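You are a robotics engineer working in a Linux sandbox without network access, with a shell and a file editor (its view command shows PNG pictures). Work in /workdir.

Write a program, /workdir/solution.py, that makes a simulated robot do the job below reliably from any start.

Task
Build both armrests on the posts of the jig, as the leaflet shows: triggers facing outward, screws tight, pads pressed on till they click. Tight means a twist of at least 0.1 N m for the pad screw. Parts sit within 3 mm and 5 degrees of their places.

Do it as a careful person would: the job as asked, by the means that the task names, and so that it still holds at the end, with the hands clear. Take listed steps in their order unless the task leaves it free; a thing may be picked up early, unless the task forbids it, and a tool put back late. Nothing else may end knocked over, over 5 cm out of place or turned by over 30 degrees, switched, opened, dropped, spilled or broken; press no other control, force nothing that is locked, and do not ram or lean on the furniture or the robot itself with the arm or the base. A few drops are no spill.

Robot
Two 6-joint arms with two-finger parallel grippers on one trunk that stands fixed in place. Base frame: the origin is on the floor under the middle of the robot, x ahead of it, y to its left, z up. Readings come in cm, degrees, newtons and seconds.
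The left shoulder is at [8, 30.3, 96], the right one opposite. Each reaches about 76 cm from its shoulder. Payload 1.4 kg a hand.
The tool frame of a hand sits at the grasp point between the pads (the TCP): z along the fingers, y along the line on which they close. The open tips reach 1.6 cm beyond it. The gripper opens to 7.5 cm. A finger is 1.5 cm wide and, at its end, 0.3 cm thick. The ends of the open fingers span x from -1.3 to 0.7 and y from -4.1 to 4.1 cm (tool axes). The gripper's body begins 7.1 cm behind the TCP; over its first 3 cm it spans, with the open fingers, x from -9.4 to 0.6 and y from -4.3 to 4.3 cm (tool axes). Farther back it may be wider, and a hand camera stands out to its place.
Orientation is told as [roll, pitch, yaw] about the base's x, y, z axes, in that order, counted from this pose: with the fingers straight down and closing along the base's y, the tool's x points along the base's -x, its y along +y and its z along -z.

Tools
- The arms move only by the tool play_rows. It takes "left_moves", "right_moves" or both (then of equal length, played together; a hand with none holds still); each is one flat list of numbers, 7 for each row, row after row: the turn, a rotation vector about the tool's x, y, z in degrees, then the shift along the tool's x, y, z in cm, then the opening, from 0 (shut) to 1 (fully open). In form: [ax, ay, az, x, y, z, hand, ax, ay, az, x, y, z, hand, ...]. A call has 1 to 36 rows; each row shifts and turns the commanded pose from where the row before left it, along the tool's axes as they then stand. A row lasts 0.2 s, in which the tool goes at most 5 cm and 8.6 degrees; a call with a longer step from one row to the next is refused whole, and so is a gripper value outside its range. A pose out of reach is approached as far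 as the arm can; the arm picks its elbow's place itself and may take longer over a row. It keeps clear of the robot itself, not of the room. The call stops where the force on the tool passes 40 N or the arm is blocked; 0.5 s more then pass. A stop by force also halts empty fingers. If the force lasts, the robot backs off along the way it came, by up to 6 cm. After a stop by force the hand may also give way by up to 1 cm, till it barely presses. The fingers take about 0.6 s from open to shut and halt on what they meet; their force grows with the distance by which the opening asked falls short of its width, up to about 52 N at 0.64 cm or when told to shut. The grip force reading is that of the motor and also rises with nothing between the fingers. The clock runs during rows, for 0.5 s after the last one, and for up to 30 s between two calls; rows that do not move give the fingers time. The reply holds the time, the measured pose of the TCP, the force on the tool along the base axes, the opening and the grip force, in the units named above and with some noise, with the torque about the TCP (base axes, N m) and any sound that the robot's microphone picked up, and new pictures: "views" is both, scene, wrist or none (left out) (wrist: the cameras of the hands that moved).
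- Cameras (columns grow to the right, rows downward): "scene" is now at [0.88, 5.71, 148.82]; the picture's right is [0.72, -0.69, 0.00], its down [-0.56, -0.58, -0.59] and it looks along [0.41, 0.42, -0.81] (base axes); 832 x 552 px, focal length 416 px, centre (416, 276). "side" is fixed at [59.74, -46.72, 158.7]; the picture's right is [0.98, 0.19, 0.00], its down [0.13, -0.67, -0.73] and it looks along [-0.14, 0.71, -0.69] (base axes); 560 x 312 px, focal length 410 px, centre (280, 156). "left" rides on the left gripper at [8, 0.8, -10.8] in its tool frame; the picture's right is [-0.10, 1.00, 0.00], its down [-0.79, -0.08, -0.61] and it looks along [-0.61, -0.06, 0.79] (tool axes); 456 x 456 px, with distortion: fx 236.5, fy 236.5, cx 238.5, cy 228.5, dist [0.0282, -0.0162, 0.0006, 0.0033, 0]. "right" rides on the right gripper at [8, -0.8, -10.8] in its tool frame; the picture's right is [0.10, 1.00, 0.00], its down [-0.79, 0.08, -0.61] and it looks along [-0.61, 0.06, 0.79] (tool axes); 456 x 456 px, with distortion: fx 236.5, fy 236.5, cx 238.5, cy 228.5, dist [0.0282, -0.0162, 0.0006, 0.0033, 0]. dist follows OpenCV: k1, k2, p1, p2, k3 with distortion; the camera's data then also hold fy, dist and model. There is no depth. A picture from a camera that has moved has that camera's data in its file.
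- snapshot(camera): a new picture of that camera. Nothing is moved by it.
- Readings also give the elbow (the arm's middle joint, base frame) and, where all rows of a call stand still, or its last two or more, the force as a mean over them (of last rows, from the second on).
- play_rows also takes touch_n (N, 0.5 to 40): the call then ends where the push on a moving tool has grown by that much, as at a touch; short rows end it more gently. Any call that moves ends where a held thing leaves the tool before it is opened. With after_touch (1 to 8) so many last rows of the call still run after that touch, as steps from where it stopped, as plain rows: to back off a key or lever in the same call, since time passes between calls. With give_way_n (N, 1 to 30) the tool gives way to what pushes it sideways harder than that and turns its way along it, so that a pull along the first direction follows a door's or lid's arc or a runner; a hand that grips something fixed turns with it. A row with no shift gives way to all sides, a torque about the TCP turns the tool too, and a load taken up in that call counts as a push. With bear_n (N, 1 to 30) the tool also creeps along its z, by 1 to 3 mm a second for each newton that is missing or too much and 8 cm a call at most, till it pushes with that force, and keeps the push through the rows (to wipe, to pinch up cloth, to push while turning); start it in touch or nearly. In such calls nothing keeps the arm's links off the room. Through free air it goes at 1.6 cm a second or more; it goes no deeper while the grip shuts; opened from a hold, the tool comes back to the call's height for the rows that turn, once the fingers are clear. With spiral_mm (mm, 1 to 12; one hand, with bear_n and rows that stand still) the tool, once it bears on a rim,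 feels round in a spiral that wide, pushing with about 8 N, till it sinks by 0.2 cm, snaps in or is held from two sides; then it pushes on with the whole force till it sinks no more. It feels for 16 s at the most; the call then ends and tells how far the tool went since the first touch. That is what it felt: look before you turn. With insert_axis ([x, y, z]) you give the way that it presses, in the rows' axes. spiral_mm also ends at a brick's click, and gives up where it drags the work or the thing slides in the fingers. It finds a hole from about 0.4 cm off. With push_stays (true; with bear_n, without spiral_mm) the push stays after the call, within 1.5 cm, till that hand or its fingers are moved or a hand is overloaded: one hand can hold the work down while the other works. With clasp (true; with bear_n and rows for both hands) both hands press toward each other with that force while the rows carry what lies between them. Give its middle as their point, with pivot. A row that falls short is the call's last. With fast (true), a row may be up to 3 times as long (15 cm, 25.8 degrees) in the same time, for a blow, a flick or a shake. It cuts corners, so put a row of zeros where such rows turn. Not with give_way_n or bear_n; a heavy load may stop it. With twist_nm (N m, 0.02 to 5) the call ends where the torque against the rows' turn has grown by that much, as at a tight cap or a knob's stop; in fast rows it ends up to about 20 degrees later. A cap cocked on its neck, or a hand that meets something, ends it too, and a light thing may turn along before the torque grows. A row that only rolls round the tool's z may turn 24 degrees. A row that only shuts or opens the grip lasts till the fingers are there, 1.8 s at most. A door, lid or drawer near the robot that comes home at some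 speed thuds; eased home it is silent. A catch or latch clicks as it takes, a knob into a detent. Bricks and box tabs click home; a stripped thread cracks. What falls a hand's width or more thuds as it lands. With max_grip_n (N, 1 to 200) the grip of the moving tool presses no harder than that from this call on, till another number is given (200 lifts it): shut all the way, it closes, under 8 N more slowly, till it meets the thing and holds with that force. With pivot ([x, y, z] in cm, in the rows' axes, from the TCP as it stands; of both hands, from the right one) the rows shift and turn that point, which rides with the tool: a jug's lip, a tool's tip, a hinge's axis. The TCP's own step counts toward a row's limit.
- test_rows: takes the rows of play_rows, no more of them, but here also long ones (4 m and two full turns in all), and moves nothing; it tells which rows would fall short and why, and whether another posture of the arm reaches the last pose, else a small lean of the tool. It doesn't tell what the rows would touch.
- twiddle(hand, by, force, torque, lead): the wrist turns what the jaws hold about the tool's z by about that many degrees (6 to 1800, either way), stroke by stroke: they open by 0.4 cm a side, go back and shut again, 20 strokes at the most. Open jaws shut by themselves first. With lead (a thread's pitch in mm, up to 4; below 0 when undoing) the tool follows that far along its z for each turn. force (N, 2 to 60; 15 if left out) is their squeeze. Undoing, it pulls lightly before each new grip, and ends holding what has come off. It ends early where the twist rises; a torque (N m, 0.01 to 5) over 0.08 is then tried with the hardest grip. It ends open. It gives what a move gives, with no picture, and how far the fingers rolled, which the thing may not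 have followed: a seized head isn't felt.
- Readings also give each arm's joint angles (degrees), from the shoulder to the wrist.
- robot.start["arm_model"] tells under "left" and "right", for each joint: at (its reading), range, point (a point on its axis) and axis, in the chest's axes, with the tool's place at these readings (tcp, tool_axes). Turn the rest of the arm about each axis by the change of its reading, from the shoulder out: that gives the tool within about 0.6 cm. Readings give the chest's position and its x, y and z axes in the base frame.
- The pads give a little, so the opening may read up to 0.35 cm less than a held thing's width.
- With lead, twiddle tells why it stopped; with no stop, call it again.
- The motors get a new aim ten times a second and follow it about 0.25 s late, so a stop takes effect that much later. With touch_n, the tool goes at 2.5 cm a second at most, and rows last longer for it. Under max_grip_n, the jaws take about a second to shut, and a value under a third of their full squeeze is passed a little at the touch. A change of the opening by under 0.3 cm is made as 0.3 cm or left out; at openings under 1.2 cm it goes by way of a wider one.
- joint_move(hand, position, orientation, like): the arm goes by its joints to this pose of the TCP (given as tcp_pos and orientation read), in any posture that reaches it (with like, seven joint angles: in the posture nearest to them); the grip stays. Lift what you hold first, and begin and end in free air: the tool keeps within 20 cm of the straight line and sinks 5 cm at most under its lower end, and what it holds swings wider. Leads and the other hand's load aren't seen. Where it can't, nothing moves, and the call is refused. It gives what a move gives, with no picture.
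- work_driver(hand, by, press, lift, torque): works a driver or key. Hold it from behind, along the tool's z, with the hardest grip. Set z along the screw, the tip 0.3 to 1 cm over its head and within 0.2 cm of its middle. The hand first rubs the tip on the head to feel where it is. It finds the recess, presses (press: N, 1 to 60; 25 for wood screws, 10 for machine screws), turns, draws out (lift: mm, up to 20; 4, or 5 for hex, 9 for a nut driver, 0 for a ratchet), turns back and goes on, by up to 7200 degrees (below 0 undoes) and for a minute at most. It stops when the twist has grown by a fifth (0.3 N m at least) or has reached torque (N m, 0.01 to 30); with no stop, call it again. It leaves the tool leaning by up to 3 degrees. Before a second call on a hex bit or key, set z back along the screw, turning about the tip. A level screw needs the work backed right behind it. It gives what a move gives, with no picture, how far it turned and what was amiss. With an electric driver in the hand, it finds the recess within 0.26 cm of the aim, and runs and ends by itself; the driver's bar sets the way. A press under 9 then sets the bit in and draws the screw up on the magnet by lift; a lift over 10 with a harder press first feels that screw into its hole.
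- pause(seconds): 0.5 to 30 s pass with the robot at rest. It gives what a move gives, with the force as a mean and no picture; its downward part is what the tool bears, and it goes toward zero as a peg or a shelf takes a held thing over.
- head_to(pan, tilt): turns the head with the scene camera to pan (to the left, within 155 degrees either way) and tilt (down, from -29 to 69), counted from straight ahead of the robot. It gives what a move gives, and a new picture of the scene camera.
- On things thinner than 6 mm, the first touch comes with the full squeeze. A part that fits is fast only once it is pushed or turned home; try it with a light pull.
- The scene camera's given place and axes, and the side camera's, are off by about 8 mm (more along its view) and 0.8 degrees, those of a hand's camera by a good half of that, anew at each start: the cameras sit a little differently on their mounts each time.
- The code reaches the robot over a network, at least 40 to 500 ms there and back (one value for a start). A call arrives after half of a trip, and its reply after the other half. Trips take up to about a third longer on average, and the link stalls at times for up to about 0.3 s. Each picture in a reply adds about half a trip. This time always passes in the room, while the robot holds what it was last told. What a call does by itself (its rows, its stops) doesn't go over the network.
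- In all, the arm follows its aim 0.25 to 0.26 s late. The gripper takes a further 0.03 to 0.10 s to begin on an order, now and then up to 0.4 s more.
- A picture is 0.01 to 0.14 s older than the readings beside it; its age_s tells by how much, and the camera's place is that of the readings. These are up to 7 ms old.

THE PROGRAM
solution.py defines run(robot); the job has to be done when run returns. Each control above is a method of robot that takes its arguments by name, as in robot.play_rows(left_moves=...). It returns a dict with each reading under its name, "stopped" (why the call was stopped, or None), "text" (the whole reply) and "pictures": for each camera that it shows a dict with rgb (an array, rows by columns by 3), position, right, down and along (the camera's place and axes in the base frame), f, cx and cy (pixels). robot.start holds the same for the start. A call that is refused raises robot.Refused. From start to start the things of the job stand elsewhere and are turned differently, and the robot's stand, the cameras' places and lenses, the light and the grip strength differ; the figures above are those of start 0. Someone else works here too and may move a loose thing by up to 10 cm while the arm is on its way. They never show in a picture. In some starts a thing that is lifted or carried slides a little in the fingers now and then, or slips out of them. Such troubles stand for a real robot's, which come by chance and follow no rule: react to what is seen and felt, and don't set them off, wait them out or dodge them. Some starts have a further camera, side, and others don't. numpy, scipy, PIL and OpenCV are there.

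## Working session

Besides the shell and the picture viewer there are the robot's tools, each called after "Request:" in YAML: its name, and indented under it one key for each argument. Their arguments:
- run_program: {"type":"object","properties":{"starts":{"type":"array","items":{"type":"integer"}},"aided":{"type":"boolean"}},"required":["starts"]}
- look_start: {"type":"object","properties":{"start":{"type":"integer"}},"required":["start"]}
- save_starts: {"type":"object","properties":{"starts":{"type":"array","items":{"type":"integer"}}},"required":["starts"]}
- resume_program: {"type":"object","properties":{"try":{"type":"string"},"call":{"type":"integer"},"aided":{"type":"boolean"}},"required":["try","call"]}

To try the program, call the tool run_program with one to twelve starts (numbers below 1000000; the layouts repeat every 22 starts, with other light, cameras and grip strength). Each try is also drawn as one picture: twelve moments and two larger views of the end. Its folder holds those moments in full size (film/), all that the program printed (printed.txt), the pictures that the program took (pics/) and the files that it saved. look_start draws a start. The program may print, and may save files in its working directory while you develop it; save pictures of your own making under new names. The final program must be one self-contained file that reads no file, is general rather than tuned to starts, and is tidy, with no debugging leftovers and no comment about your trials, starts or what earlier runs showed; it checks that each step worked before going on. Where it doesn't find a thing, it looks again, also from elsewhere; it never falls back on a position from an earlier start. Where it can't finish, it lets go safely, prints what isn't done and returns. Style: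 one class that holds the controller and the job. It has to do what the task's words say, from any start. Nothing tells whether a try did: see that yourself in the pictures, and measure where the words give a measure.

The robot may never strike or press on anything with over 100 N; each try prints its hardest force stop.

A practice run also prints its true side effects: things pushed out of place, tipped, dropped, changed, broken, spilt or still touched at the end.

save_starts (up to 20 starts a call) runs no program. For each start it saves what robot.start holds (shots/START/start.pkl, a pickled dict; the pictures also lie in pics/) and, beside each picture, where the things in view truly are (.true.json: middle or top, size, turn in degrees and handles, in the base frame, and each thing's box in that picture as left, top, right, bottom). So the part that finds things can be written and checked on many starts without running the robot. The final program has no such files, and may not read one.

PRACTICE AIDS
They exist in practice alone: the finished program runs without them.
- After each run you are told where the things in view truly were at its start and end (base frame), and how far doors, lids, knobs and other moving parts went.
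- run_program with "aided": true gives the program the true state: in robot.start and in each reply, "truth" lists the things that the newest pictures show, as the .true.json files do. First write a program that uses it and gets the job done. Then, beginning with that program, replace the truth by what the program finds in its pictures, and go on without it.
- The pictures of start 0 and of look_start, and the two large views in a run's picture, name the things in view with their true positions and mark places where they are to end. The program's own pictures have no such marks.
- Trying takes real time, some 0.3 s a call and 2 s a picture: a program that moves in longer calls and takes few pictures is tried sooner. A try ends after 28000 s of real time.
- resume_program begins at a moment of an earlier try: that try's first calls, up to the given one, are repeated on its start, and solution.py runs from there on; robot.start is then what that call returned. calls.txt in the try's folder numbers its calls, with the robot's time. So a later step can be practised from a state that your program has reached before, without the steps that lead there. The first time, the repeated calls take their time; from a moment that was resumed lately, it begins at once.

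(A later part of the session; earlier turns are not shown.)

```bash
cd /workdir && cat src/d_look.py src/e_plan.py devb.py x10.py x8.py nt.sh ed.py ov.py; cat notes.txt | head -60
```

```text
    # ------------------------------------------------------------ looking

    def robot_bodies(self):
        """Both arms as they stand now; returns the hands by name, and all parts that can hide something."""
        hands, parts = {}, []
        for arm in self.arms.values():
            poses = link_poses(arm, self.joints(arm))
            hand = hands[arm.name] = body('palm', poses[3], sigma=HAND_DOUBT)
            parts += [hand, body('camera', np.eye(4), hand)] + finger_bodies(hand, arm.width)
            parts += [body(kind, pose) for kind, pose in zip(('upper arm', 'forearm', 'wrist'), poses)]
        return hands, parts

    def views(self, *arms):
        """What the cameras of these hands see now."""
        hands, parts = self.robot_bodies()
        found = []
        for arm in arms:
            picture = self.reply['pictures'].get(arm.name) or self.call('snapshot', camera=arm.name)['pictures'][arm.name]
            hand = hands[arm.name]
            view = make_view(picture, body('block', arm.mount, hand), [p for p in parts if p.kind != 'camera' or p.parent is not hand])
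            view.hand, view.hands, view.arm = hand, hands, arm
            found.append(view)
        return found

    def head_view(self, pan, tilt):
        picture = self.call('head_to', pan=float(pan), tilt=float(tilt))['pictures']['scene']
        return make_view(picture, body('block', picture_pose(picture)), self.robot_bodies()[1])

    def viewpoints(self, arm, target, near, far, gap=2.0, clear=True, count=3000):
        """Joint angles from which the hand's camera looks at a point, and the ways from the point to the camera."""
        random = self.random.uniform
        outward = np.degrees(np.arctan2(target[1] - 30 * arm.side, target[0] - 6))
        tools = (rot(Z, outward + random(-50, 50, count)) @ rot(Y, random(-85, 30, count)) @ rot(X, random(-45, 45, count))
                 @ FINGERS_DOWN @ rot(Z, random(-110, 110, count)))
        rays = unit(np.c_[random(-0.25, 0.25, count), random(-0.5, -0.3, count), np.ones(count)]) * random(near, far, (count, 1))
        cameras = tools @ arm.mount
        tools[:, :3, 3] = target - cameras[:, :3, 3] - (cameras[:, :3, :3] @ rays[..., None])[..., 0]
        q = inverse(arm, tools)
        q = q[joint_room(q) > 2]
        eyes = (forward(arm, q) @ arm.mount)[:, :3, 3]
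        if clear:
            hands, parts = self.robot_bodies()
            partner = [(part, 0.2) for part in parts if hands[self.other(arm).name] in lineage(part)]
            free = ~hidden(eyes, target, partner + [(thing, -0.05) for thing in self.things if thing.kind not in SHINY])
            q, eyes = q[free], eyes[free]
        q, eyes = q[:450], eyes[:450]
        gaps = [self.clearance(arm, q[k:k + 150], max(arm.width, arm.opening)) for k in range(0, len(q), 150)]
        free = np.concatenate(gaps + [[]]) > gap
        return q[free], eyes[free] - target

    def go_and_look(self, arm, goal):
        self.travel(arm, goal, hold=3, views='wrist')
        return self.views(arm)[0]

    def trust(self, arm, hand):
        """Till its next long move, reckon the arm's pose from where a fit has found its hand."""
        arm.base = world(hand) @ inv(hand.pose) @ arm.base

    def park(self, *arms):
        for arm in arms:
            if abs(self.joints(arm) - PARKED).max() > 8:
                self.travel(arm, PARKED)

    # ------------------------------------------------------------ the bench

    def find_jig(self, view):
        """The jig in a picture, starting from its red clamp; None if it isn't there."""
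        best, least = None, 0.6
        for spots in patches(view, (view.colour[..., 0] > 0.7) & (view.colour[..., 1] > -0.2), 40, TABLE + 2.5):
            centre = spots.mean(0)
            _, spread, axes = np.linalg.svd(spots - centre, full_matrices=False)
            length, width = spread[:2] * np.sqrt(12 / len(spots))
            if 5 < length < 12 and 1.5 < width < 4.5 and norm(centre[:2]) < 95:
                ahead = axes[0] * np.sign(axes[0] @ centre)
                jig = body('jig', flat(*centre[:2], np.degrees(np.arctan2(ahead[1], ahead[0]))), sigma=[2, 2, 2, 3, 3, 6])
                seen, share = fit([(view, jig)], [jig], (10, 8, 6, 4, 3, 2, 2), 6)[0]
                if seen > 150 and share > least:
                    best, least = jig, share
        return best

    def set_up(self):
        """Find the jig and the driver, and note what stands round the working area."""
        self.things = [zone(np.eye(4), (10, 100, -100, 100, 0, TABLE + 10))]
        self.park(*self.arms.values())
        pan, tilt = self.robot.start['head pan, tilt']
        for turn in (0, 25, -25, 50, -50):
            view = self.head_view(pan + turn, tilt)
            jig = self.find_jig(view)
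            if jig:
                break
        else:
            raise Trouble('the jig was not found')
        eye, seen = world(view.camera)[:3, 3], world(jig)
        centre = eye + (seen[:3, 3] - eye) * (TABLE - eye[2]) / (seen[2, 3] - eye[2])
        self.jig = body('jig', flat(*centre[:2], yaw_of(seen)))
        self.things += [self.jig, zone(self.jig.pose, *SURROUNDINGS)]
        self.find_driver()
        self.calibrate()
        del self.things[0]

    def overview(self):
        """The head camera's view of the working area, set true by the jig."""
        self.park(*self.arms.values())
        x, y = self.jig.pose[:2, 3]
        view = self.head_view(np.degrees(np.arctan2(y, x)) + self.random.uniform(-6, 6), 55)
        view.camera.sigma = 0.8
        fit([(view, self.jig)], self.things, (8, 6, 4, 3, 2, 2), 8)
        accept(view.camera)
        view.camera.sigma = None
        return view

    def find_driver(self):
        for _ in range(3):
            view = self.overview()
            for spots in patches(view, (view.colour[..., 1] > 0.55) & (view.colour[..., 0] < 0), 150, TABLE + 17.5):
                if norm(spots.mean(0) - self.jig.pose[:3, 3]) < 45:
                    foot = body('block', flat(*spots.mean(0)[:2], yaw_of(self.jig.pose)), sigma=[2, 2, 0.05, 0.1, 0.1, 2])
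                    pair = [body('driver', DRIVER_STOWED, foot), body('holder', np.eye(4), foot)]
                    if fit([(view, item) for item in pair], pair, (8, 6, 4, 3, 2, 2), 5)[:, 1].min() > 0.6:
                        self.driver, self.holder = (body(item.kind, world(item)) for item in pair)
                        self.things += [self.driver, self.holder]
                        return
        raise Trouble('the electric driver was not found')

    # ------------------------------------------------------------ calibration

    def calibrate(self):
        """Learn where the arms and their cameras truly are, from pictures of the jig and of the fingers."""
        records, guess = [], np.zeros(len(CALIBRATION_DOUBT))
        for arm in self.arms.values():
            self.park(self.other(arm))
            options, rays = self.viewpoints(arm, apply(self.jig.pose, [-3, 0, 3]), 22, 40, 3)
            rays, novelty, taken, fingers = unit(rays), 0, 0, []
            for opening in (7.5, 6, 4.5, 3.2) * 4:
                k = np.argmax((novelty if taken else rays[:, 2]) - 0.0015 * norm(options - self.joints(arm)))
                change = np.minimum(norm(rays - rays[k]), 0.6) + 0.003 * np.minimum(norm(options - options[k]), 100)
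                novelty = np.minimum(novelty, change) if taken else change
                arm.opening = opening
                view = self.go_and_look(arm, inverse(arm, forward(Record(side=arm.side, base=arm.base), options[k])))
                if len(fingers) < 4:
                    fingers.append((view, arm.width))
                    self.place_camera(arm, fingers)
                jig = self.sight_jig(view)
                if jig:
                    records.append(Record(arm=arm, read=arm.read, slack=arm.slack / arm.backlash.clip(1e-6), seen=inv(world(view.camera)) @ world(jig),
                                          weight=np.linalg.cholesky(np.linalg.inv(jig.covariance + np.diag(VIEW_NOISE) ** 2)).T))
                    guess = self.solve_calibration(records, guess)
                    taken += 1
                else:
                    rays[k, 2] = -9
                if taken == 10:
                    break
            if taken < 5:
                raise Trouble('the %s camera could not be calibrated' % arm.name)

    def place_camera(self, arm, pictures):
        """Find where a hand's camera sits from pictures of its fingers, given as (view, opening)."""
        results = []
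        for x, y in sorted(itertools.product((0, -0.6, 0.6), repeat=2), key=norm):
            camera = body('block', arm.given_mount @ shift(x, y), sigma=[0.4, 0.4, 0.7, 0.3, 0.3, 0.3])
            views = [Record(**{**vars(view), 'camera': camera, 'robot_parts': finger_bodies(None, width)}) for view, width in pictures]
            share = fit([(view, finger) for view in views for finger in view.robot_parts[:2]], [], (6, 4, 3, 2, 2), 6)[:, 1].mean()
            results.append((share, world(camera)))
            if share > 0.9:
                break
        arm.given_mount = max(results, key=first)[1]
        self.note('camera', len(results), max(results, key=first)[0], arm.given_mount[:3, 3])

    def sight_jig(self, view):
        """The jig as a hand's camera sees it, though the camera's pose be some degrees off; None if it can't be made out."""
        clamp, nudge = apply(self.jig.pose, [0, 0, 2.3]), np.zeros(3)
        red = patches(view, (view.colour[..., 0] > 0.7) & (view.colour[..., 1] > -0.2), 150, clamp[2])
        red = [spots for spots in red if norm(spots.mean(0) - clamp) < 7]
        if red:
            nudge = np.vstack(red).mean(0) - clamp
        for offset, turn, slide in ((0, 0, 8), (1, 0, 10), (1, 4, 10), (1, -4, 10), (1, 0, 20), (1, 8, 14), (1, -8, 14)):
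            jig = body('jig', shift(*offset * nudge) @ self.jig.pose @ rot(Z, turn), sigma=[2, 2, 2, 4, 4, 4])
            seen, share = fit([(view, jig)], [jig], (10, 8, 6, 4, 3, 2, 2), slide)[0]
            if seen > 150 and share > 0.72:
                return jig
        return None

    def solve_calibration(self, records, guess):
        """Fit joint offsets, shoulders and camera mounts so that all sightings put the jig in one place."""
        def models(x):
            away = self.jig.pose @ inv(self.jig.pose @ flat(*x[:3], 0))
            for arm, p in zip(self.arms.values(), x[3:].reshape(2, -1)):
                yield arm, Record(side=arm.side, offset=p[:6], base=away @ arm.nominal.base @ from_step(SHOULDER_SAG + p[6:12]),
                                  mount=arm.given_mount @ from_step(p[12:18]), backlash=BACKLASH + [p[18], 0, 0, 0, 0, 0])

        def misses(x):
            found = [x / CALIBRATION_DOUBT]
            for arm, model in models(x):
                own = [(r.read + model.offset + r.slack * model.backlash, r.seen, r.weight) for r in records if r.arm is arm]
                if own:
                    q, seen, weights = map(np.array, zip(*own))
                    found.append((weights @ to_step(inv(self.jig.pose) @ forward(model, q) @ model.mount @ seen)[..., None]).ravel())
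            return np.concatenate(found)

        best = least_squares(misses, guess, loss='soft_l1', f_scale=2, x_scale=CALIBRATION_DOUBT, max_nfev=15).x
        for arm, model in models(best):
            vars(arm).update(vars(model), usual_base=model.base, backlash=abs(model.backlash))
        return best

    # ------------------------------------------------------------ loose parts

    def loose(self, kind):
        return [thing for thing in self.things if thing.kind == kind and thing.loose]

    def take_stock(self, view, centre, reach):
        """Bring the list of loose parts up to date with what a view shows round a place."""
        view.hand.sigma = None
        eye = world(view.camera)[:3, 3]
        earlier = [thing for thing in self.things if thing.loose and norm(thing.pose[:2, 3] - centre[:2]) < reach]
        known = [thing for thing in self.things if thing not in earlier]
        for kind in LOOKS:
            for score, pose in detect(view, kind, known, centre, reach, 4 + 4 * (kind in SHINY), 9):
                distance = norm(pose[:3, 3] - eye)
                place = apply(inv(self.jig.pose), pose[:3, 3])
                if not (WORKING_AREA[0] < place[:2]).all() or not (place[:2] < WORKING_AREA[1]).all():
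                    continue
                if kind in SHINY and distance > 32:
                    good = score > (0.15 if kind == 'screw' else 0.25)
                elif score > 0.25:
                    pose, share = recognise(view, kind, pose, known)
                    good = share > 0.68 and score + share > 1.15
                else:
                    good = False
                if good:
                    twin = min((t for t in earlier if t.kind == kind), key=lambda t: norm(t.pose[:2, 3] - pose[:2, 3]), default=None)
                    if twin is None or norm(twin.pose[:2, 3] - pose[:2, 3]) > (1.8 if kind in SHINY else 4):
                        twin = body(kind, pose)
                        twin.loose, twin.distance = True, np.inf
                        self.things.append(twin)
                    else:
                        earlier.remove(twin)
                    if distance < max(twin.distance, PARTS[kind].distance + 6):
                        twin.pose, twin.distance, twin.score = pose, distance, score
                    known.append(twin)
                    if kind not in SHINY or distance < 32:
                        twin.view = view
        blockers = [(item, 0.5) for item in known + view.robot_parts]
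        for thing in earlier:
            middle = apply(thing.pose, [PARTS[thing.kind].middle])
            uv = project(view, middle)[0]
            in_view = (uv > 30).all() and (uv < np.array(view.rgb.shape[1::-1]) - 30).all() and not hidden(middle, eye, blockers)[0]
            if in_view and norm(middle[0] - eye) < (max(thing.distance + 10, 32) if thing.kind in SHINY else 150):
                self.things.remove(thing)
        view.hand.sigma = HAND_DOUBT

    def survey(self):
        view = self.overview()
        view.hand = Record()
        self.take_stock(view, apply(self.jig.pose, [-5, 0, 0]), 55)

    def examine(self, place, distance):
        """Look down on a place from close by, and take stock there."""
        for extra in (0, 7, 15):
            options = []
            for arm in self.arms.values():
                if not arm.held:
                    q, rays = self.viewpoints(arm, place, distance - 3 + extra, distance + 3 + extra)
                    merits = np.minimum(unit(rays)[:, 2], 0.93) + 0.1 * np.sign(place[1]) * arm.side - 0.0007 * norm(q - self.joints(arm))
                    options += [(merit + self.random.uniform(0, 0.05), arm, goal) for merit, goal in zip(merits, q)]
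            if options and (max(options, key=first)[0] > 0.5 or extra == 15):
                _, arm, goal = max(options, key=first)
                self.park(self.other(arm))
                arm.opening = FULL_OPENING
                view = self.go_and_look(arm, goal)
                self.take_stock(view, place, 13)
                return view
        return None

    # ------------------------------------------------------------ choosing grasps

    def grasp_costs(self, arm, thing, poses, grasps, rise, lifts=0):
        """The cost of each grasp (columns) with the thing at each pose (rows); infinite where it is impossible."""
        tools = shift(z=lifts + 0 * grasps.widths) @ (poses[:, None] @ grasps.poses)
        low, high = inverse(arm, tools), inverse(arm, shift(z=rise) @ tools)
        room = np.minimum(joint_room(low), joint_room(high))
        costs = np.full(room.shape, np.inf)
        for width in set(grasps.widths):
            rows, columns = np.nonzero((room > 0) & (grasps.widths == width))
            for k in range(0, len(rows), 150):
                at = rows[k:k + 150], columns[k:k + 150]
                gap = self.clearance(arm, low[at], width + 0.9, [thing], table=False, load=False, partner=False)
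                tips = apply(tools[at], FINGER[:, :3])[..., 2].min(-1) - TABLE
                tilt = np.degrees(np.arccos(-tools[at][:, 2, 2]))
                cost = (0.08 * np.maximum(12 - room[at], 0) + 1.5 * np.maximum(0.9 - gap, 0)
                        + 0.04 * np.maximum(62 - high[at][:, 2], 0) + 0.02 * np.maximum(tilt - 25, 0) + 0.003 * abs(low[at][:, 5]))
                costs[at] = np.where((gap > 0.12) & (tips > 0.03), cost, np.inf)
        return costs

    def staging_poses(self, thing):
        """Poses on free parts of the table where a thing can be put down to be gripped anew."""
        rest = RESTS[thing.kind][0][0]
        yaws = [0] if thing.kind == 'spring' else np.arange(0, 360, 15 if thing.kind == 'screw' else 30)
        spheres, boxes = box_beads(BOXES[thing.kind]), self.obstacles([thing])
        spots = []
        for x, y in itertools.product(np.arange(-32, -4, 4), np.arange(-28, 29, 4)):
            spot = apply(self.jig.pose, [x, y, 0])
            poses = flat(spot[0], spot[1], np.array(yaws)) @ rest
            gaps = box_gap(place_beads(poses, spheres), *boxes)
            if spot[0] > 26 and gaps.max() > 2.5:
                spots.append((min(gaps.mean(), 5), spot, poses[gaps > 2.5]))
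        chosen = []
        for _, spot, poses in sorted(spots, key=first, reverse=True):
            if all(norm(spot - taken) > 7 for taken, _ in chosen):
                chosen.append((spot, poses))
        return np.concatenate([poses for _, poses in chosen])

    def choose_move(self, thing, seats):
        """The first carry of the cheapest way to one of the seats: arm, grasp, and the seat or a pose on the table."""
        grasps, arms = grasp_set(thing.kind), list(self.arms.values())

        def table(poses, *rise):
            return np.hstack([self.grasp_costs(arm, thing, poses, grasps, *rise) + grasps.costs / 2 for arm in arms])

        targets = [seat.host.pose @ seat.offset for seat in seats]
        picks, puts = table(thing.pose[None], 4)[0], table(np.array(targets), PARTS[thing.kind].entry + 1.5, grasps.releases)
        options = picks + 2 * puts
        if options.min() > 2 * puts.min() + 3:
            stages = self.staging_poses(thing)
            staged = table(stages, 4)
            onward = (staged + 2 * puts.min(0)).min(1)
            onward = np.minimum(onward, 3 + (staged + (staged + onward[:, None]).min(0)).min(1))
            options = np.vstack([options, picks + staged + onward[:, None] + 3])
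            targets += list(stages)
        if not np.isfinite(options.min()):
            raise Trouble('no grasp brings the %s to its place' % thing.kind)
        target, column = np.unravel_index(options.argmin(), options.shape)
        arm, k = divmod(column, len(grasps.poses))
        return Record(arm=arms[arm], grasp=grasps.poses[k], width=grasps.widths[k], release=grasps.releases[k],
                      target=targets[target], seat=seats[target] if target < len(seats) else None, cost=options.min())
import pickle,sys,glob,os,traceback,time
SRC=''.join(open(f).read() for f in sorted(glob.glob('/workdir/src/*.py')))
open('/tmp/SRC.py','w').write(SRC)
exec(compile(SRC,'/tmp/SRC.py','exec'))
np.set_printoptions(precision=2,suppress=True,linewidth=220)
KIND={'arm column':'column','height trigger':'trigger','trigger spring':'spring','pad plate':'plate','pad screw':'screw','arm pad':'pad','electric cross screwdriver':'driver'}
def overlay(view,items,others=None,box=None,sc=2,gam=.75):
    rgb=np.clip(view.rgb,0,255)
    if box is None: box=(0,0,rgb.shape[1],rgb.shape[0])
    x0,y0,x1,y1=box
    im=cv2.warpAffine(rgb,np.array([[sc,0,-x0*sc],[0,sc,-y0*sc]],float),(int((x1-x0)*sc),int((y1-y0)*sc)),flags=cv2.INTER_CUBIC)
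    im=(255*(np.clip(im[...,::-1],0,255)/255.)**gam).astype(np.uint8).copy()
    for it in items:
        p,n,uv,_=outline_points(view,it,items if others is None else others)
        for u,nn in zip((uv-[x0,y0])*sc,n): cv2.circle(im,tuple(int(x) for x in np.round(u*16)),10,(255,255,0),-1,cv2.LINE_AA,4)
    return im
def around(view,p,half): 
    u=project(view,np.array(p,float));return (u[0]-half,u[1]-half,u[0]+half,u[1]+half)
def fmt(a):
    if isinstance(a,np.ndarray): return '['+' '.join('%.2f'%x if abs(x)<10 else '%.0f'%x for x in a.ravel())+']'
    return '%.2f'%a if isinstance(a,(float,np.floating)) else str(a)
class Dev(ArmrestBuilder):
    def __init__(s,robot,state=None):
        s.log=[('start',{},dict(robot.start),{})];s.marks=[];s.out=open('notes.txt','w',buffering=1);s.t0=time.time()
        if state is None: s.n=0;super().__init__(robot)
        else: vars(s).update(pickle.load(open(state,'rb')));s.sounds=[];s.robot=robot;s.reply=robot.start;s.log*=s.n+1;[vars(a).setdefault('lens',make_view(pickle.load(open('/workdir/shots/14/start.pkl','rb'))['pictures'][a.name],None,[])) for a in s.arms.values()];[vars(a).setdefault('friction',np.ones(6)) for a in s.arms.values()]
    def checkpoint(s,tag):
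        pickle.dump({k:v for k,v in vars(s).items() if k not in('robot','log','marks','out','t0','reply')},open('state_%s.pkl'%tag,'wb'));s.note('CHECKPOINT',tag,'t=%.0f real=%.0f'%(s.reply['time_s'],time.time()-s.t0))
    def note(s,*a,pictures=()):
        print(s.n,*map(fmt,a),file=s.out)
        for k,(v,items) in enumerate(pictures):
            it=[i for i in items if i.kind not in('jig','finger')][-1] if any(i.kind not in('jig','finger') for i in items) else items[0]
            c=apply(world(it),PARTS[it.kind].marks[0] if it.kind in PARTS else [0,0,0]);half=dict(pad=170,plate=130,column=130,driver=90,trigger=70).get(it.kind,48)
            cv2.imwrite('o%03d_%s_%d.jpg'%(s.n,a[0].split()[0],k),overlay(v,items,box=around(v,c,half),sc=230/half,gam=.7),[1,92])
    def call(s,control,**k):
        d=super().call(control,**k);s.n+=1
        s.log.append((control,k,dict(d),{h:dict(q=s.joints(a),aim=a.aim.copy(),read=a.read.copy(),slack=a.slack.copy(),width=a.width,mount=a.mount,held=a.held and a.held.kind,grip=a.grip,base=a.base,offset=a.offset) for h,a in s.arms.items()}))
        extra=[l for l in d['text'].split('\n') if 'sound' in l.lower() or 'click' in l.lower() or 'heard' in l.lower()]
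        if d.get('stopped') or extra: s.note('!! stopped',d.get('stopped'),extra)
        return d
    def play(s,arm,aims,**k):
        d=super().play(arm,aims,**k);s.log[-1][3][arm.name]['aim']=arm.aim.copy();return d
    def mark(s,*tag): s.marks.append((len(s.log)-1,*tag))
    def save(s): pickle.dump(s.log,open('log.pkl','wb'));s.note('END t=%.0f real=%.0f cpu=%.0f'%(s.reply['time_s'],time.time()-s.t0,time.process_time()))
    def tell(s,kind,near,cam='scene'):
        d=s.call('snapshot',camera=cam)
        T=[t for t in d.get('truth',[]) if KIND.get(t['name'])==kind and norm(np.array(t['centre'][:2])-near[:2])<9]
        s.note('TRUTH',kind,[(t['centre'],t.get('yaw'),t.get('tilt'),{k:v for k,v in t.items() if k not in('name','centre','size','yaw','tilt','foot_top_z')}) for t in T]);return T
from devb import *
def run(robot):
    D=Dev(robot,'/workdir/runs/044_start14/state_padhover.pkl')
    try:
        arm=D.arms['left'];ob=D.other(arm);pad=arm.held;D.line(arm,shift(z=4)@D.tool(arm));D.park(ob)
        r=D.random.uniform;n=4000
        Q=np.c_[r(0,60,n),r(-10,40,n),r(60,130,n),r(-60,30,n),r(60,150,n),r(-100,100,n)]
        P=forward(arm,Q)@arm.grip;down=-P[:,:3,2]
        ok=(down[:,1]<-.75)&(abs(down[:,2])<.45)&(P[:,2,3]>100)&(P[:,2,3]<112)&(abs(P[:,1,3]-5)<10)&(P[:,0,3]>30)&(P[:,0,3]<50)
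        Q=Q[ok];Q=Q[D.clearance(arm,Q)>3];D.note(len(Q));D.travel(arm,Q[0])
        c=pad.pose[:3,3];q,rays=D.viewpoints(ob,c,17,26,clear=False,count=20000);rays=unit(rays)@pad.pose[:3,:3];D.note(len(q))
        for want in ([0,0,-1],[0,.6,-.8],[.6,0,-.8],[0,-.6,-.8],[-.6,0,-.8]):
            k=np.argmax(rays@want);D.note(rays[k])
            try: D.go_and_look(ob,q[k])
            except Trouble as e: D.note(e)
        D.checkpoint('under')
    except Exception: D.note(traceback.format_exc()[-500:]);D.checkpoint('fail')
    finally: D.save()
from devb import *
def tr(D): D.note('T',[(t['name'][-5:],t['centre'],t.get('yaw'),t.get('tilt')) for t in D.call('snapshot',camera='left')['truth'] if 'electric' in t['name'] or t['name'] in('pad screw','arm pad') and t['centre'][2]>80 and t['centre'][1]>0])
def run(robot):
    D=Dev(robot,'/workdir/runs/042_start14/state_probed.pkl')
    try:
        arm=D.arms['right'];seat=D.seat;post=D.posts[0]
        D.note('tight',D.run_screw(arm,seat));tr(D)
        seat=D.best_seat(arm,D.seats('bit',post,3.6));D.set_bit(arm,seat);D.note('tight',D.run_screw(arm,seat));tr(D);D.checkpoint('tight')
        D.stow_driver(arm);tr(D);D.checkpoint('stowed')
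        thing=D.find('pad');move=D.choose_move(thing,D.seats('pad',post));arm=move.arm
        D.note('move',arm.name,move.cost,move.seat is not None,inverse(arm,thing.pose@move.grasp),inverse(arm,move.target@move.grasp))
        D.pick(thing,move);D.seat=move.seat;D.approach(arm,move.seat);D.hover(arm,move.seat,1.2);D.checkpoint('padhover')
    except Exception: D.note(traceback.format_exc()[-500:]);D.checkpoint('fail')
    finally: D.save()
#!/bin/bash
# nt.sh run [grep -v pattern] [width]
d=$(ls -d runs/$1* | tail -1); grep -vE "${2:-^$}" $d/notes.txt | cut -c1-${3:-170}
def sub(p,a,b):
    p='/workdir/src/'+p;s=open(p).read();assert a in s,(p,a);open(p,'w').write(s.replace(a,b))
def between(p,a,b,new):
    p='/workdir/src/'+p;s=open(p).read();i=s.index(a);j=s.index(b,i) if b else len(s);open(p,'w').write(s[:i]+new+s[j:])
import sys,glob,cv2
from vis0 import tile
# ov.py run cols pattern...
run=sorted(glob.glob('runs/%s*'%sys.argv[1]))[-1];F=[f for p in sys.argv[3:] for f in sorted(glob.glob(f'{run}/o{p}*.jpg'))]
tile([cv2.imread(f) for f in F],int(sys.argv[2]),labels=[f.split('/')[-1][1:-4] for f in F])
```

View /workdir/start0/pics/000_scene.png

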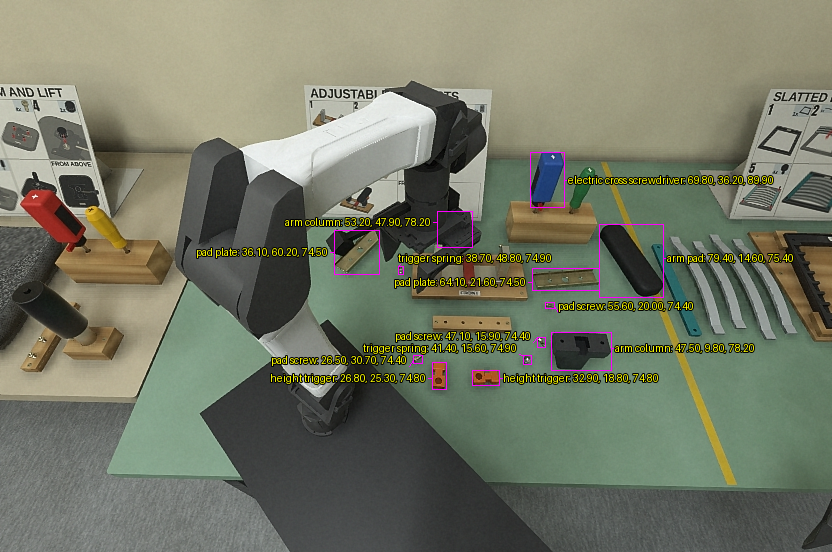

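```bash
cd /workdir && ls runs | tail -8 && ls runs/046*/ runs/046*/pics | head -50; cat x9.py; cat off2.py; cat lay.py | head -40
```

```text
039_start14
040_start14
041_start14
042_start14
043_start14
044_start14
045_start14
046_start14
runs/046_start14/:
calls.txt
film
film.png
log.pkl
notes.txt
pics
printed.txt
solution.py
state_under.pkl

runs/046_start14/pics:
705_right.json
705_right.png
709_right.json
709_right.png
710_right.json
710_right.png
711_right.json
711_right.png
712_right.json
712_right.png
713_right.json
713_right.png
from devb import *
def run(robot):
    D=Dev(robot,'/workdir/runs/038_start14/state_hover.pkl')
    try:
        arm=D.arms['right'];ob=D.other(arm);tip=arm.held.pose[:3,3]+[0,0,1.5]
        q,rays=D.viewpoints(ob,tip,13,28,count=12000,clear=False);rays=unit(rays);nov=np.ones(len(q))*9;k=0
        D.note(len(q))
        for i in range(9):
            k=np.argmax(nov+.01*rays[:,2]);nov=np.minimum(nov,norm(rays-rays[k]))
            try: v=D.go_and_look(ob,q[k])
            except Trouble as e: D.note(e);continue
            D.note('view',rays[k],norm(world(v.camera)[:3,3]-tip),arm.read,[(t['name'][-8:],t['centre'],t.get('tilt')) for t in D.reply['truth'] if 'electric' in t['name'] or t['name']=='pad screw' and t['centre'][2]>80 and t['centre'][0]>55])
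        D.call('head_to',pan=8.,tilt=50.)
    except Exception: D.note(traceback.format_exc()[-500:])
    finally: D.save()
from dv import *
import devb
class R: start={}
def load(state): return Dev(R,state)
def restore(D,L,i,cams):
    """put D into the state at log index i, with pictures from neighbouring snapshots"""
    for h,a in D.arms.items():
        s=L[i][3][h];a.read=s['read'];a.slack=s['slack'];a.base=s['base'];a.width=s['width'];a.offset=s['offset']
    D.reply={'pictures':{k:v for j in cams for k,v in L[j][2]['pictures'].items()}}
def pairs(L): return [i for i in range(1,len(L)-1) if L[i][0]==L[i+1][0]=='snapshot' and L[i-1][0]!='snapshot']
from dv import *
import json
JIGS={s:(56,-3,0) for s in range(22)};JIGS.update({0:(48.6,37.3,45),18:(48.6,37.3,45),3:(56,27,0),4:(61,2,0),6:(56,7,0),7:(56,-8,0),9:(61,-8,0),12:(61,-13,0),13:(56,7,0),14:(55.6,2,0),16:(56,7,0),20:(56,-8,0),21:(56,17,0)})
def truth(s):
    T={}
    for f in glob.glob(f'/workdir/shots/{s}/pics/*.true.json'):
        d=json.load(open(f));L=d if isinstance(d,list) else [v for v in d.values() if isinstance(v,list)][0]
        for t in L: T[t['name'],tuple(t['centre'])]=t
    return list(T.values())
def scene(s):
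    class R: start=pickle.load(open(f'/workdir/shots/{s}/start.pkl','rb'))
    D=Dev(R);T=truth(s)
    D.jig=body('jig',flat(*JIGS[s]));h=D.jig.pose@shift(14.25,-15.8)
    D.holder=body('holder',h);D.driver=body('driver',h@DRIVER_STOWED)
    D.things=[D.jig,zone(D.jig.pose,*SURROUNDINGS),D.holder,D.driver]
    for a in D.arms.values(): a.read=PARKED.copy()
    D.truth=T
    return D
def assembled(D,kinds=('column','trigger','spring','plate')):
    D.posts=[Record(side=s,parts={}) for s in (1,-1)]
    for k in kinds:
        for p in D.posts:
            s=D.seats(k,p)[0];t=body(k,s.host.pose@s.offset);p.parts[k]=t;D.things.append(t)
```

```bash
cd /workdir && python3 - <<'E'
from ed import *
sub('b2_models.py',"""    'pad': [piece(prism(-2.78, 2.78, -9.98, 9.98, -0.25, 2.69, 1.82, 0.62))],""","""    'pad': [piece(PAD_TOP[PAD_TOP[:, 2] > 1], prism(-2.77, 2.77, -10.01, 10.01, 0, 0, 1.79))],""")
sub('b2_models.py',"SHINY = (","PAD_TOP = prism(-2.77, 2.77, -10.01, 10.01, -1, 2.72, 1.79, 0.84)\nSHINY = (")
sub('b1_shapes.py',"[0, -7, 0]], 1.2, aim=0.06, turn=0.5,","[0, -7, 0]], 1.1, aim=0.04, turn=0.3,")
sub('b1_shapes.py',"'pad': (8.6, [0, 180])}","'pad': (0, [0, 180])}")
sub('b1_shapes.py',"tilt), 5.6, 0.3","tilt), 5.4, 0.3")
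sub('f_job.py',"host=post.parts['column'],","host=post.parts['plate' if kind == 'pad' else 'column'],")
E
cat > x11.py <<'E'
from devb import *
def run(robot):
    D=Dev(robot,'/workdir/runs/044_start14/state_padhover.pkl')
    try:
        arm=D.arms['left'];post=D.posts[0];D.note(post.parts.keys(),arm.read,arm.grip)
        seat=min(D.seats('pad',post),key=lambda s:norm(to_step(inv(s.host.pose@s.offset)@arm.held.pose)[3:]));D.seat=seat;part=seat.part
        for aside in SEARCH[:8]:
            D.hover(arm,seat,part.mouth,aside)
            h=D.miss(arm,seat)[2]
            D.probe(arm,D.tip(arm),h-part.mouth+.33,h-part.entry-.1)
            D.measure(arm,seat.host)
            D.note('probed',to_step(inv(seat.host.pose@seat.offset)@arm.held.pose))
            if D.miss(arm,seat)[2]<part.mouth-.16: break
            D.hoist(arm,D.tip(arm),part.entry+.45-D.miss(arm,seat)[2])
        D.checkpoint('padin')
    except Exception: D.note(traceback.format_exc()[-500:]);D.checkpoint('fail')
    finally: D.save()
E
echo "import sys;sys.path.insert(0,'/workdir')
from x11 import run" > solution.py
```

```text
(no output)
```

Request:
resume_program:
  try: "044_start14"
  call: 629
  aided: true

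```text
start 14: the program ran to its end; ended at 1552 s after 124 calls; force stops 0; side effects: ar pad0 is still touched; picture: runs/047_start14/film.png
truly, at the start (base frame, cm): arm column middle [54.2, 31.7, 78.2], turned -125.0 degrees; height trigger middle [42.3, 20.0, 74.8], turned -30.0 degrees; trigger spring middle [31.6, 13.2, 74.9], turned 105.0 degrees; pad plate middle [57.7, 21.4, 74.5], turned -102.0 degrees; arm column middle [57.4, -16.2, 78.2], turned 69.0 degrees; height trigger middle [43.8, -16.8, 74.8], turned 89.0 degrees; trigger spring middle [41.7, -26.1, 74.9], turned -49.0 degrees; pad plate middle [54.7, -25.4, 74.5], turned -86.0 degrees; pad screw middle [66.5, 13.4, 74.4], turned -91.0 degrees; pad screw middle [43.6, 14.0, 74.4], turned 78.0 degrees; arm pad middle [55.8, 49.9, 75.4], turned -115.0 degrees; pad screw middle [38.6, -12.0, 74.4], turned -152.0 degrees; arm pad middle [40.0, -36.8, 75.4], turned 82.0 degrees; short gas lift middle [36.6, 76.5, 84.1], turned -90.0 degrees; edge strip middle [54.1, -44.0, 74.4], turned -90.0 degrees; back slat middle [55.6, -49.0, 75.4], turned 0.0 degrees
truly, at the end (base frame, cm): arm column middle [55.6, -5.0, 81.7], turned -91.0 degrees; height trigger middle [55.6, -6.4, 85.1], turned -90.0 degrees; trigger spring middle [55.5, -5.1, 85.8], turned 14.0 degrees; pad plate middle [55.6, 8.9, 86.4], turned -91.0 degrees; arm column middle [55.6, 8.9, 81.7], turned 90.0 degrees; height trigger middle [55.6, 10.3, 85.1], turned 91.0 degrees; pad plate middle [55.7, -5.1, 86.4], turned -90.0 degrees; pad screw middle [66.5, 13.4, 74.4], turned -91.0 degrees; arm pad middle [55.8, 8.8, 88.7], turned -93.0 degrees; pad screw middle [52.7, -4.9, 86.5], turned -85.0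 degrees; arm pad middle [40.0, -36.8, 75.4], turned 82.0 degrees; electric cross screwdriver middle [69.9, -13.9, 89.9], turned -89.0 degrees; way bar (green end pushed in: it drives in; red: o middle [69.5, -13.8, 84.8], slid to 0.5 (shut -0.5, open 0.5); cross screwdriver middle [70.0, -22.3, 84.1], turned -90.0 degrees; leaflet middle [83.1, 18.0, 87.3], turned -82.0 degrees
truly, parts that move: way bar (green end pushed in: it drives in; red: o slides from -5 (shut) to 5 (open) mm: 5 at the start, 5 to 5 on the way, 5 at the end
```

```bash
cd /workdir && ./nt.sh 047 'settle|measured' 200
```

```text
629 dict_keys(['column', 'trigger', 'spring', 'plate', ('screw', -3.6), ('screw', 3.6)]) [25 42 67 40 102 22] [-0.01 0.85 -0.53 0.93 1.00 0.00 -0.01 -0.08 -0.01 -0.53 -0.85 2.23 0.00 0.00 0.00 1.00]
635 hover [-0.12 -0.21 1.75] [0.59 1.18 0.29]
638 hover [-0.10 -0.06 1.71] [0.79 0.98 -0.25]
643 hover [-0.03 -0.05 1.61] [0.94 0.78 0.02]
644   probe 0.84 0.47 0 0.11 1.09
645   probe 0.84 0.55 0.20 -0.12 1.09
646   probe 0.84 0.60 0.40 -0.12 1.09
647   probe 0.84 0.59 0.60 0.01 1.09
648   probe 0.84 0.60 0.80 0.05 1.09
650 probed [-0.01 -0.09 1.08 0.66 0.39 0.27]
654 hover [-0.02 -0.13 1.66] [0.55 0.63 0.04]
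655   probe 0.89 0.55 0 -0.11 1.11
656   probe 0.89 0.52 0.20 0.01 1.11
657   probe 0.89 0.57 0.40 -0.00 1.11
658   probe 0.89 0.59 0.60 0.13 1.11
659   probe 0.89 0.61 0.80 0.16 1.11
661 probed [-0.03 -0.05 1.08 0.60 0.46 0.08]
666 hover [-0.04 -0.09 1.69] [0.43 0.71 -0.01]
667   probe 0.92 0.53 0 -0.10 1.23
668   probe 0.92 0.52 0.20 -0.05 1.23
669   probe 0.92 0.54 0.40 0.15 1.23
670   probe 0.92 0.56 0.60 0.10 1.23
671   probe 0.92 0.59 0.80 0.14 1.23
673 probed [-0.05 -0.04 1.09 0.55 0.48 0.14]
678 hover [-0.03 -0.15 1.53] [0.39 0.09 -0.20]
681 hover [0.03 -0.06 1.49] [0.65 0.55 0.03]
682   probe 0.72 0.38 0 0.15 1.18
683   probe 0.72 0.40 0.20 0.03 1.18
684   probe 0.72 0.42 0.40 0.03 1.18
685   probe 0.72 0.45 0.60 -0.02 1.18
686   probe 0.72 0.44 0.80 -0.04 1.18
688 probed [0.00 -0.05 1.11 0.60 0.44 0.10]
696 hover [-0.07 -0.11 1.48] [0.42 0.51 -0.08]
701 hover [-0.12 -0.05 1.48] [0.54 0.86 0.20]
702   probe 0.71 0.38 0 -0.08 1.28
703   probe 0.71 0.39 0.20 0.01 1.28
704   probe 0.71 0.41 0.40 0.15 1.28
705   probe 0.71 0.46 0.60 0.28 1.28
707 probed [-0.11 -0.03 1.08 0.61 0.59 0.37]
714 hover [0.02 -0.18 1.44] [0.26 0.25 -0.39]
718 hover [-0.02 -0.12 1.43] [0.42 0.68 0.13]
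719   probe 0.66 0.30 0 -0.18 1.25
720   probe 0.66 0.31 0.20 -0.01 1.25
721   probe 0.66 0.33 0.40 0.02 1.25
722   probe 0.66 0.35 0.60 0.20 1.25
723   probe 0.66 0.35 0.80 0.18 1.25
725 probed [-0.07 -0.14 1.12 0.73 0.65 0.14]
734 hover [-0.01 -0.04 1.62] [0.51 0.82 -0.10]
735   probe 0.85 0.44 0 -0.11 1.29
736   probe 0.85 0.48 0.20 0.07 1.29
737   probe 0.85 0.49 0.40 0.01 1.29
738   probe 0.85 0.51 0.60 0.08 1.29
739   probe 0.85 0.53 0.80 0.09 1.29
741 probed [-0.04 -0.02 1.15 0.76 0.47 -0.10]
745 hover [-0.12 -0.09 1.49] [0.52 0.86 -0.12]
746   probe 0.72 0.32 0 -0.11 1.21
747   probe 0.72 0.35 0.20 -0.04 1.21
748   probe 0.72 0.38 0.40 0.08 1.21
749   probe 0.72 0.37 0.60 0.15 1.21
750   probe 0.72 0.43 0.80 0.13 1.21
752 probed [-0.13 -0.07 1.15 0.77 0.65 -0.05]
753 CHECKPOINT padin t=1552 real=346
753 END t=1552 real=347 cpu=24
```

```bash
cd /workdir && python3 - <<'E'
import cv2,numpy as np
F=['705','709','710','711','712','713']
ims=[]
for f in F:
    im=cv2.imread(f'runs/046_start14/pics/{f}_right.png').astype(float)
    im=(255*(im/255)**.5).astype(np.uint8)
    ims.append(cv2.resize(im[0:330],None,fx=1.4,fy=1.4,interpolation=cv2.INTER_CUBIC))
cv2.imwrite('v/b.png',np.vstack([np.hstack(ims[:3]),np.hstack(ims[3:])]))
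E
```

```text
(no output)
```

View /workdir/v/b.png

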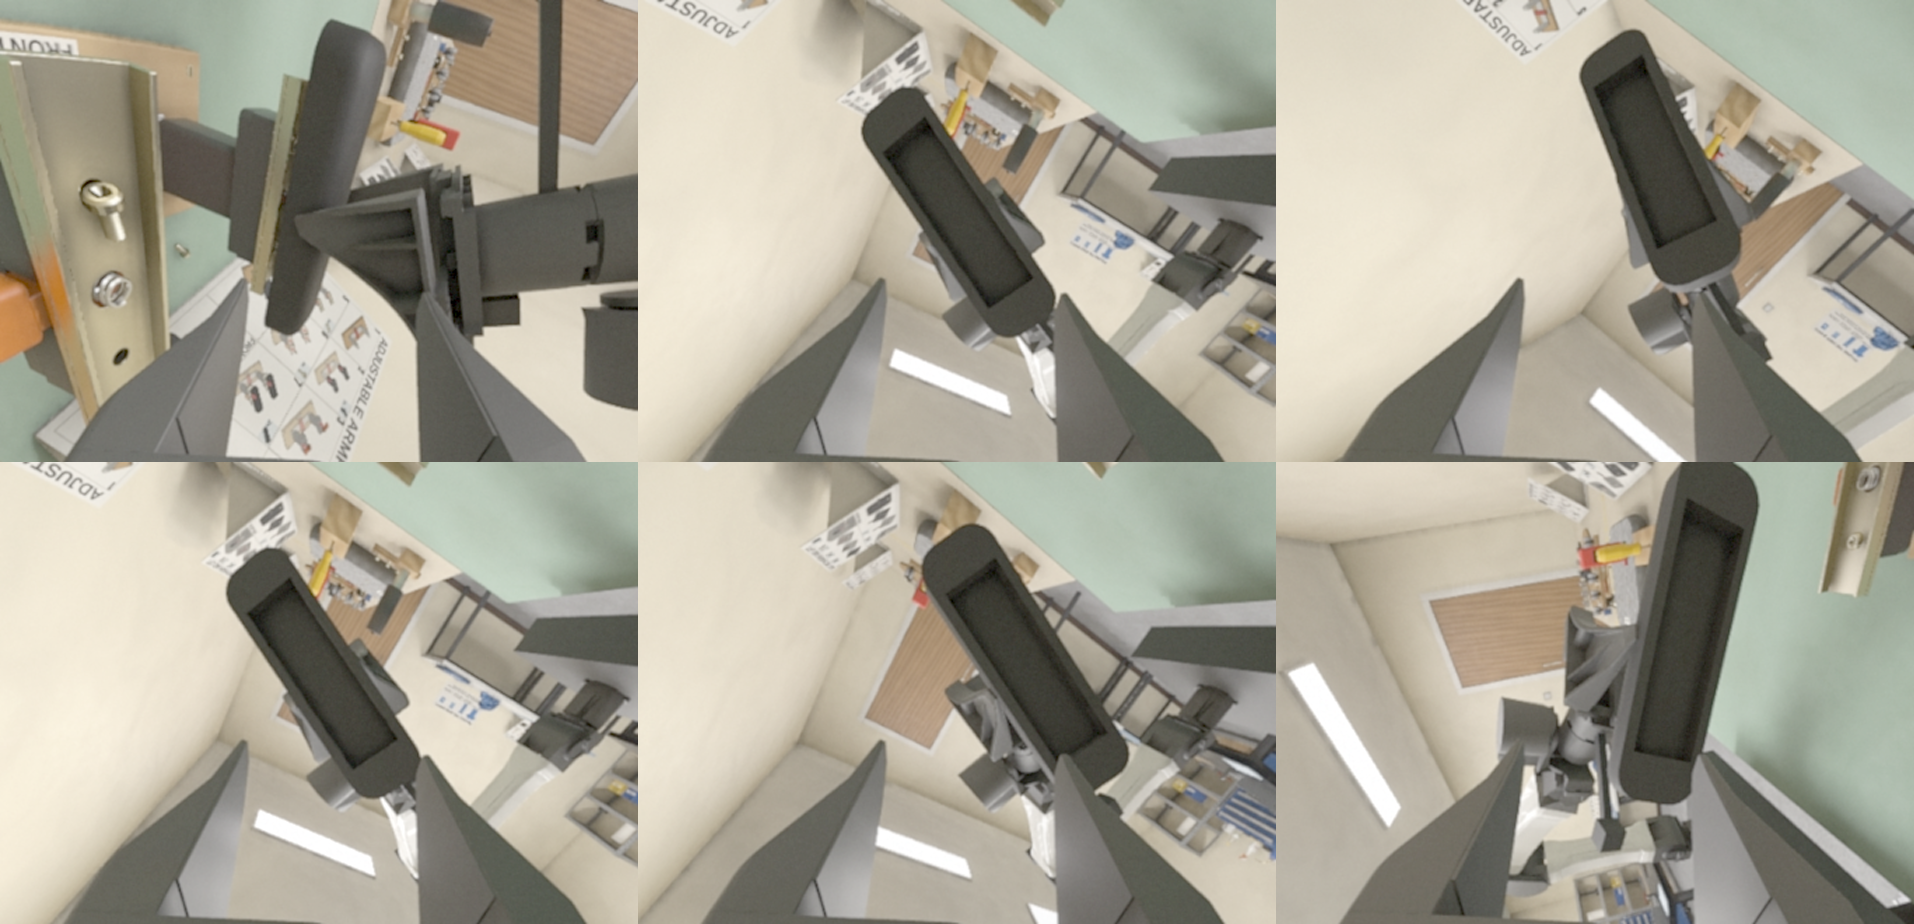

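```bash
cd /workdir && ./nt.sh 047 'settle|probe |hover' 260 | tail -12; cat > t55.py <<'E'
from off2 import *
D=load('runs/047_start14/state_padin.pkl')
for t in D.things:
    if t.kind in('jig','column','plate','pad'): print(t.kind,t.loose,t.pose[:3,3],yaw_of(t.pose).round(2),to_step(inv(flat(0,0,yaw_of(t.pose)))@t.pose)[3:5])
L=pickle.load(open('runs/047_start14/log.pkl','rb'))
print([ (t['name'],t['centre'],t.get('yaw'),t.get('tilt')) for t in L[-1][2]['truth']])
print([ (t['name'],t['centre'],t.get('yaw'),t.get('tilt')) for t in L[-2][2]['truth']])
E
python3 t55.py; python3 ov.py 047 2 752; cp v/a.png v/b.png
```

```text
714 measured [115 0.95 123 0.99 6.00 0.00 29 0.59] [-0.00 -0.00 -0.01 -0.01 0.02 0.01] [0.03 0.02 0.09 -0.02 0.07 0.15] [-0.03 -0.01 0.00 0.03 0.00 0.04] [-0.00 0.03 -0.03 -0.23 -0.10 0.10]
718 measured [115 0.97 124 0.98 6.00 0.00 29 0.72] [0.00 -0.00 -0.00 0.01 0.01 0.00] [-0.02 -0.01 -0.01 0.11 -0.00 -0.08] [-0.00 -0.01 -0.01 -0.00 -0.00 0.02] [0.00 -0.01 -0.01 -0.00 -0.06 -0.05]
725 measured [115 0.96 123 0.99 6.00 0.00 29 0.76] [-0.00 0.00 -0.00 0.07 0.04 -0.05] [-0.03 -0.01 -0.03 0.01 -0.05 -0.06] [0.01 0.00 -0.01 -0.04 -0.01 -0.02] [0.01 -0.02 0.01 0.04 0.03 0.03]
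725 probed [-0.07 -0.14 1.12 0.73 0.65 0.14]
734 measured [115 0.93 124 0.73 6.00 0.00 29 0.55] [0.01 -0.00 0.01 0.10 0.02 -0.02] [0.02 0.01 0.04 0.04 0.09 0.06] [-0.01 -0.01 0.01 0.01 -0.06 0.02] [0.01 0.02 -0.01 -0.02 0.03 0.10]
741 measured [115 0.94 123 1.00 6.00 0.00 29 0.62] [-0.01 0.00 -0.02 -0.20 -0.08 0.10] [0.01 -0.02 -0.03 0.03 -0.03 -0.02] [0.01 0.01 -0.01 0.03 0.01 -0.02] [-0.00 -0.04 -0.02 0.10 -0.03 0.03]
741 probed [-0.04 -0.02 1.15 0.76 0.47 -0.10]
745 measured [114 0.94 124 0.98 7.00 0.14 29 0.66] [0.00 -0.00 0.02 0.03 -0.01 0.00] [0.01 -0.02 0.00 -0.05 0.02 -0.01] [-0.02 -0.00 0.01 0.03 0.04 0.04] [0.01 0.04 -0.00 -0.23 -0.05 0.09]
752 measured [115 0.92 123 0.99 7.00 0.00 29 0.66] [0.00 0.00 -0.02 0.03 -0.03 -0.01] [-0.03 0.01 -0.06 -0.13 -0.07 0.01] [0.01 0.00 -0.00 -0.03 -0.01 -0.02] [0.01 -0.04 0.00 0.05 0.00 0.05]
752 probed [-0.13 -0.07 1.15 0.77 0.65 -0.05]
753 CHECKPOINT padin t=1552 real=346
753 END t=1552 real=347 cpu=24
jig False [54.41  1.26 74.  ] 0.19 [0. 0.]
pad True [54.69  8.06 87.29] 86.65 [0.35 0.15]
pad True [ 38.67 -37.66  74.01] 81.96 [0.03 0.01]
column False [54.49 -5.83 77.39] -90.04 [0.29 0.15]
column False [54.69  8.97 77.37] 88.61 [-0.27 -3.44]
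plate False [54.67 -5.86 85.88] 89.59 [0.47 0.55]
plate False [54.55  8.25 85.78] 86.69 [ 0.03 -0.68]
[('arm column', [55.6, -5.0, 81.7], -91.0, 0), ('height trigger', [55.6, -6.4, 85.1], -90.0, 0), ('trigger spring', [55.5, -5.1, 85.8], 14.0, 0), ('pad plate', [55.6, 8.9, 86.4], -91.0, 0), ('arm column', [55.6, 8.9, 81.7], 90.0, 0), ('height trigger', [55.6, 10.3, 85.1], 91.0, 0), ('pad plate', [55.7, -5.1, 86.4], -90.0, 0), ('pad screw', [66.5, 13.4, 74.4], -91.0, 78), ('arm pad', [55.8, 8.8, 88.7], -93.0, 0), ('pad screw', [52.7, -4.9, 86.5], -85.0, 85), ('arm pad', [40.0, -36.8, 75.4], 82.0, 0), ('electric cross screwdriver', [69.9, -13.9, 89.9], -89.0, 1), ('way bar (green end pushed in: it drives in; red: o', [69.5, -13.8, 84.8], None, None), ('cross screwdriver', [70.0, -22.3, 84.1], -90.0, 1), ('leaflet', [83.1, 18.0, 87.3], -82.0, 0)]
[('arm column', [55.6, -5.0, 81.7], -91.0, 0), ('height trigger', [55.6, -6.4, 85.1], -90.0, 0), ('trigger spring', [55.5, -5.1, 85.8], 14.0, 0), ('pad plate', [55.6, 8.9, 86.4], -91.0, 0), ('arm column', [55.6, 8.9, 81.7], 90.0, 0), ('height trigger', [55.6, 10.3, 85.1], 91.0, 0), ('pad plate', [55.7, -5.1, 86.4], -90.0, 0), ('pad screw', [66.5, 13.4, 74.4], -91.0, 78), ('arm pad', [55.7, 8.8, 88.4], -93.0, 0), ('pad screw', [52.7, -4.9, 86.5], -85.0, 85), ('arm pad', [40.0, -36.8, 75.4], 82.0, 0), ('electric cross screwdriver', [69.9, -13.9, 89.9], -89.0, 1), ('way bar (green end pushed in: it drives in; red: o', [69.5, -13.8, 84.8], None, None), ('cross screwdriver', [70.0, -22.3, 84.1], -90.0, 1), ('leaflet', [83.1, 18.0, 87.3], -82.0, 0)]
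```

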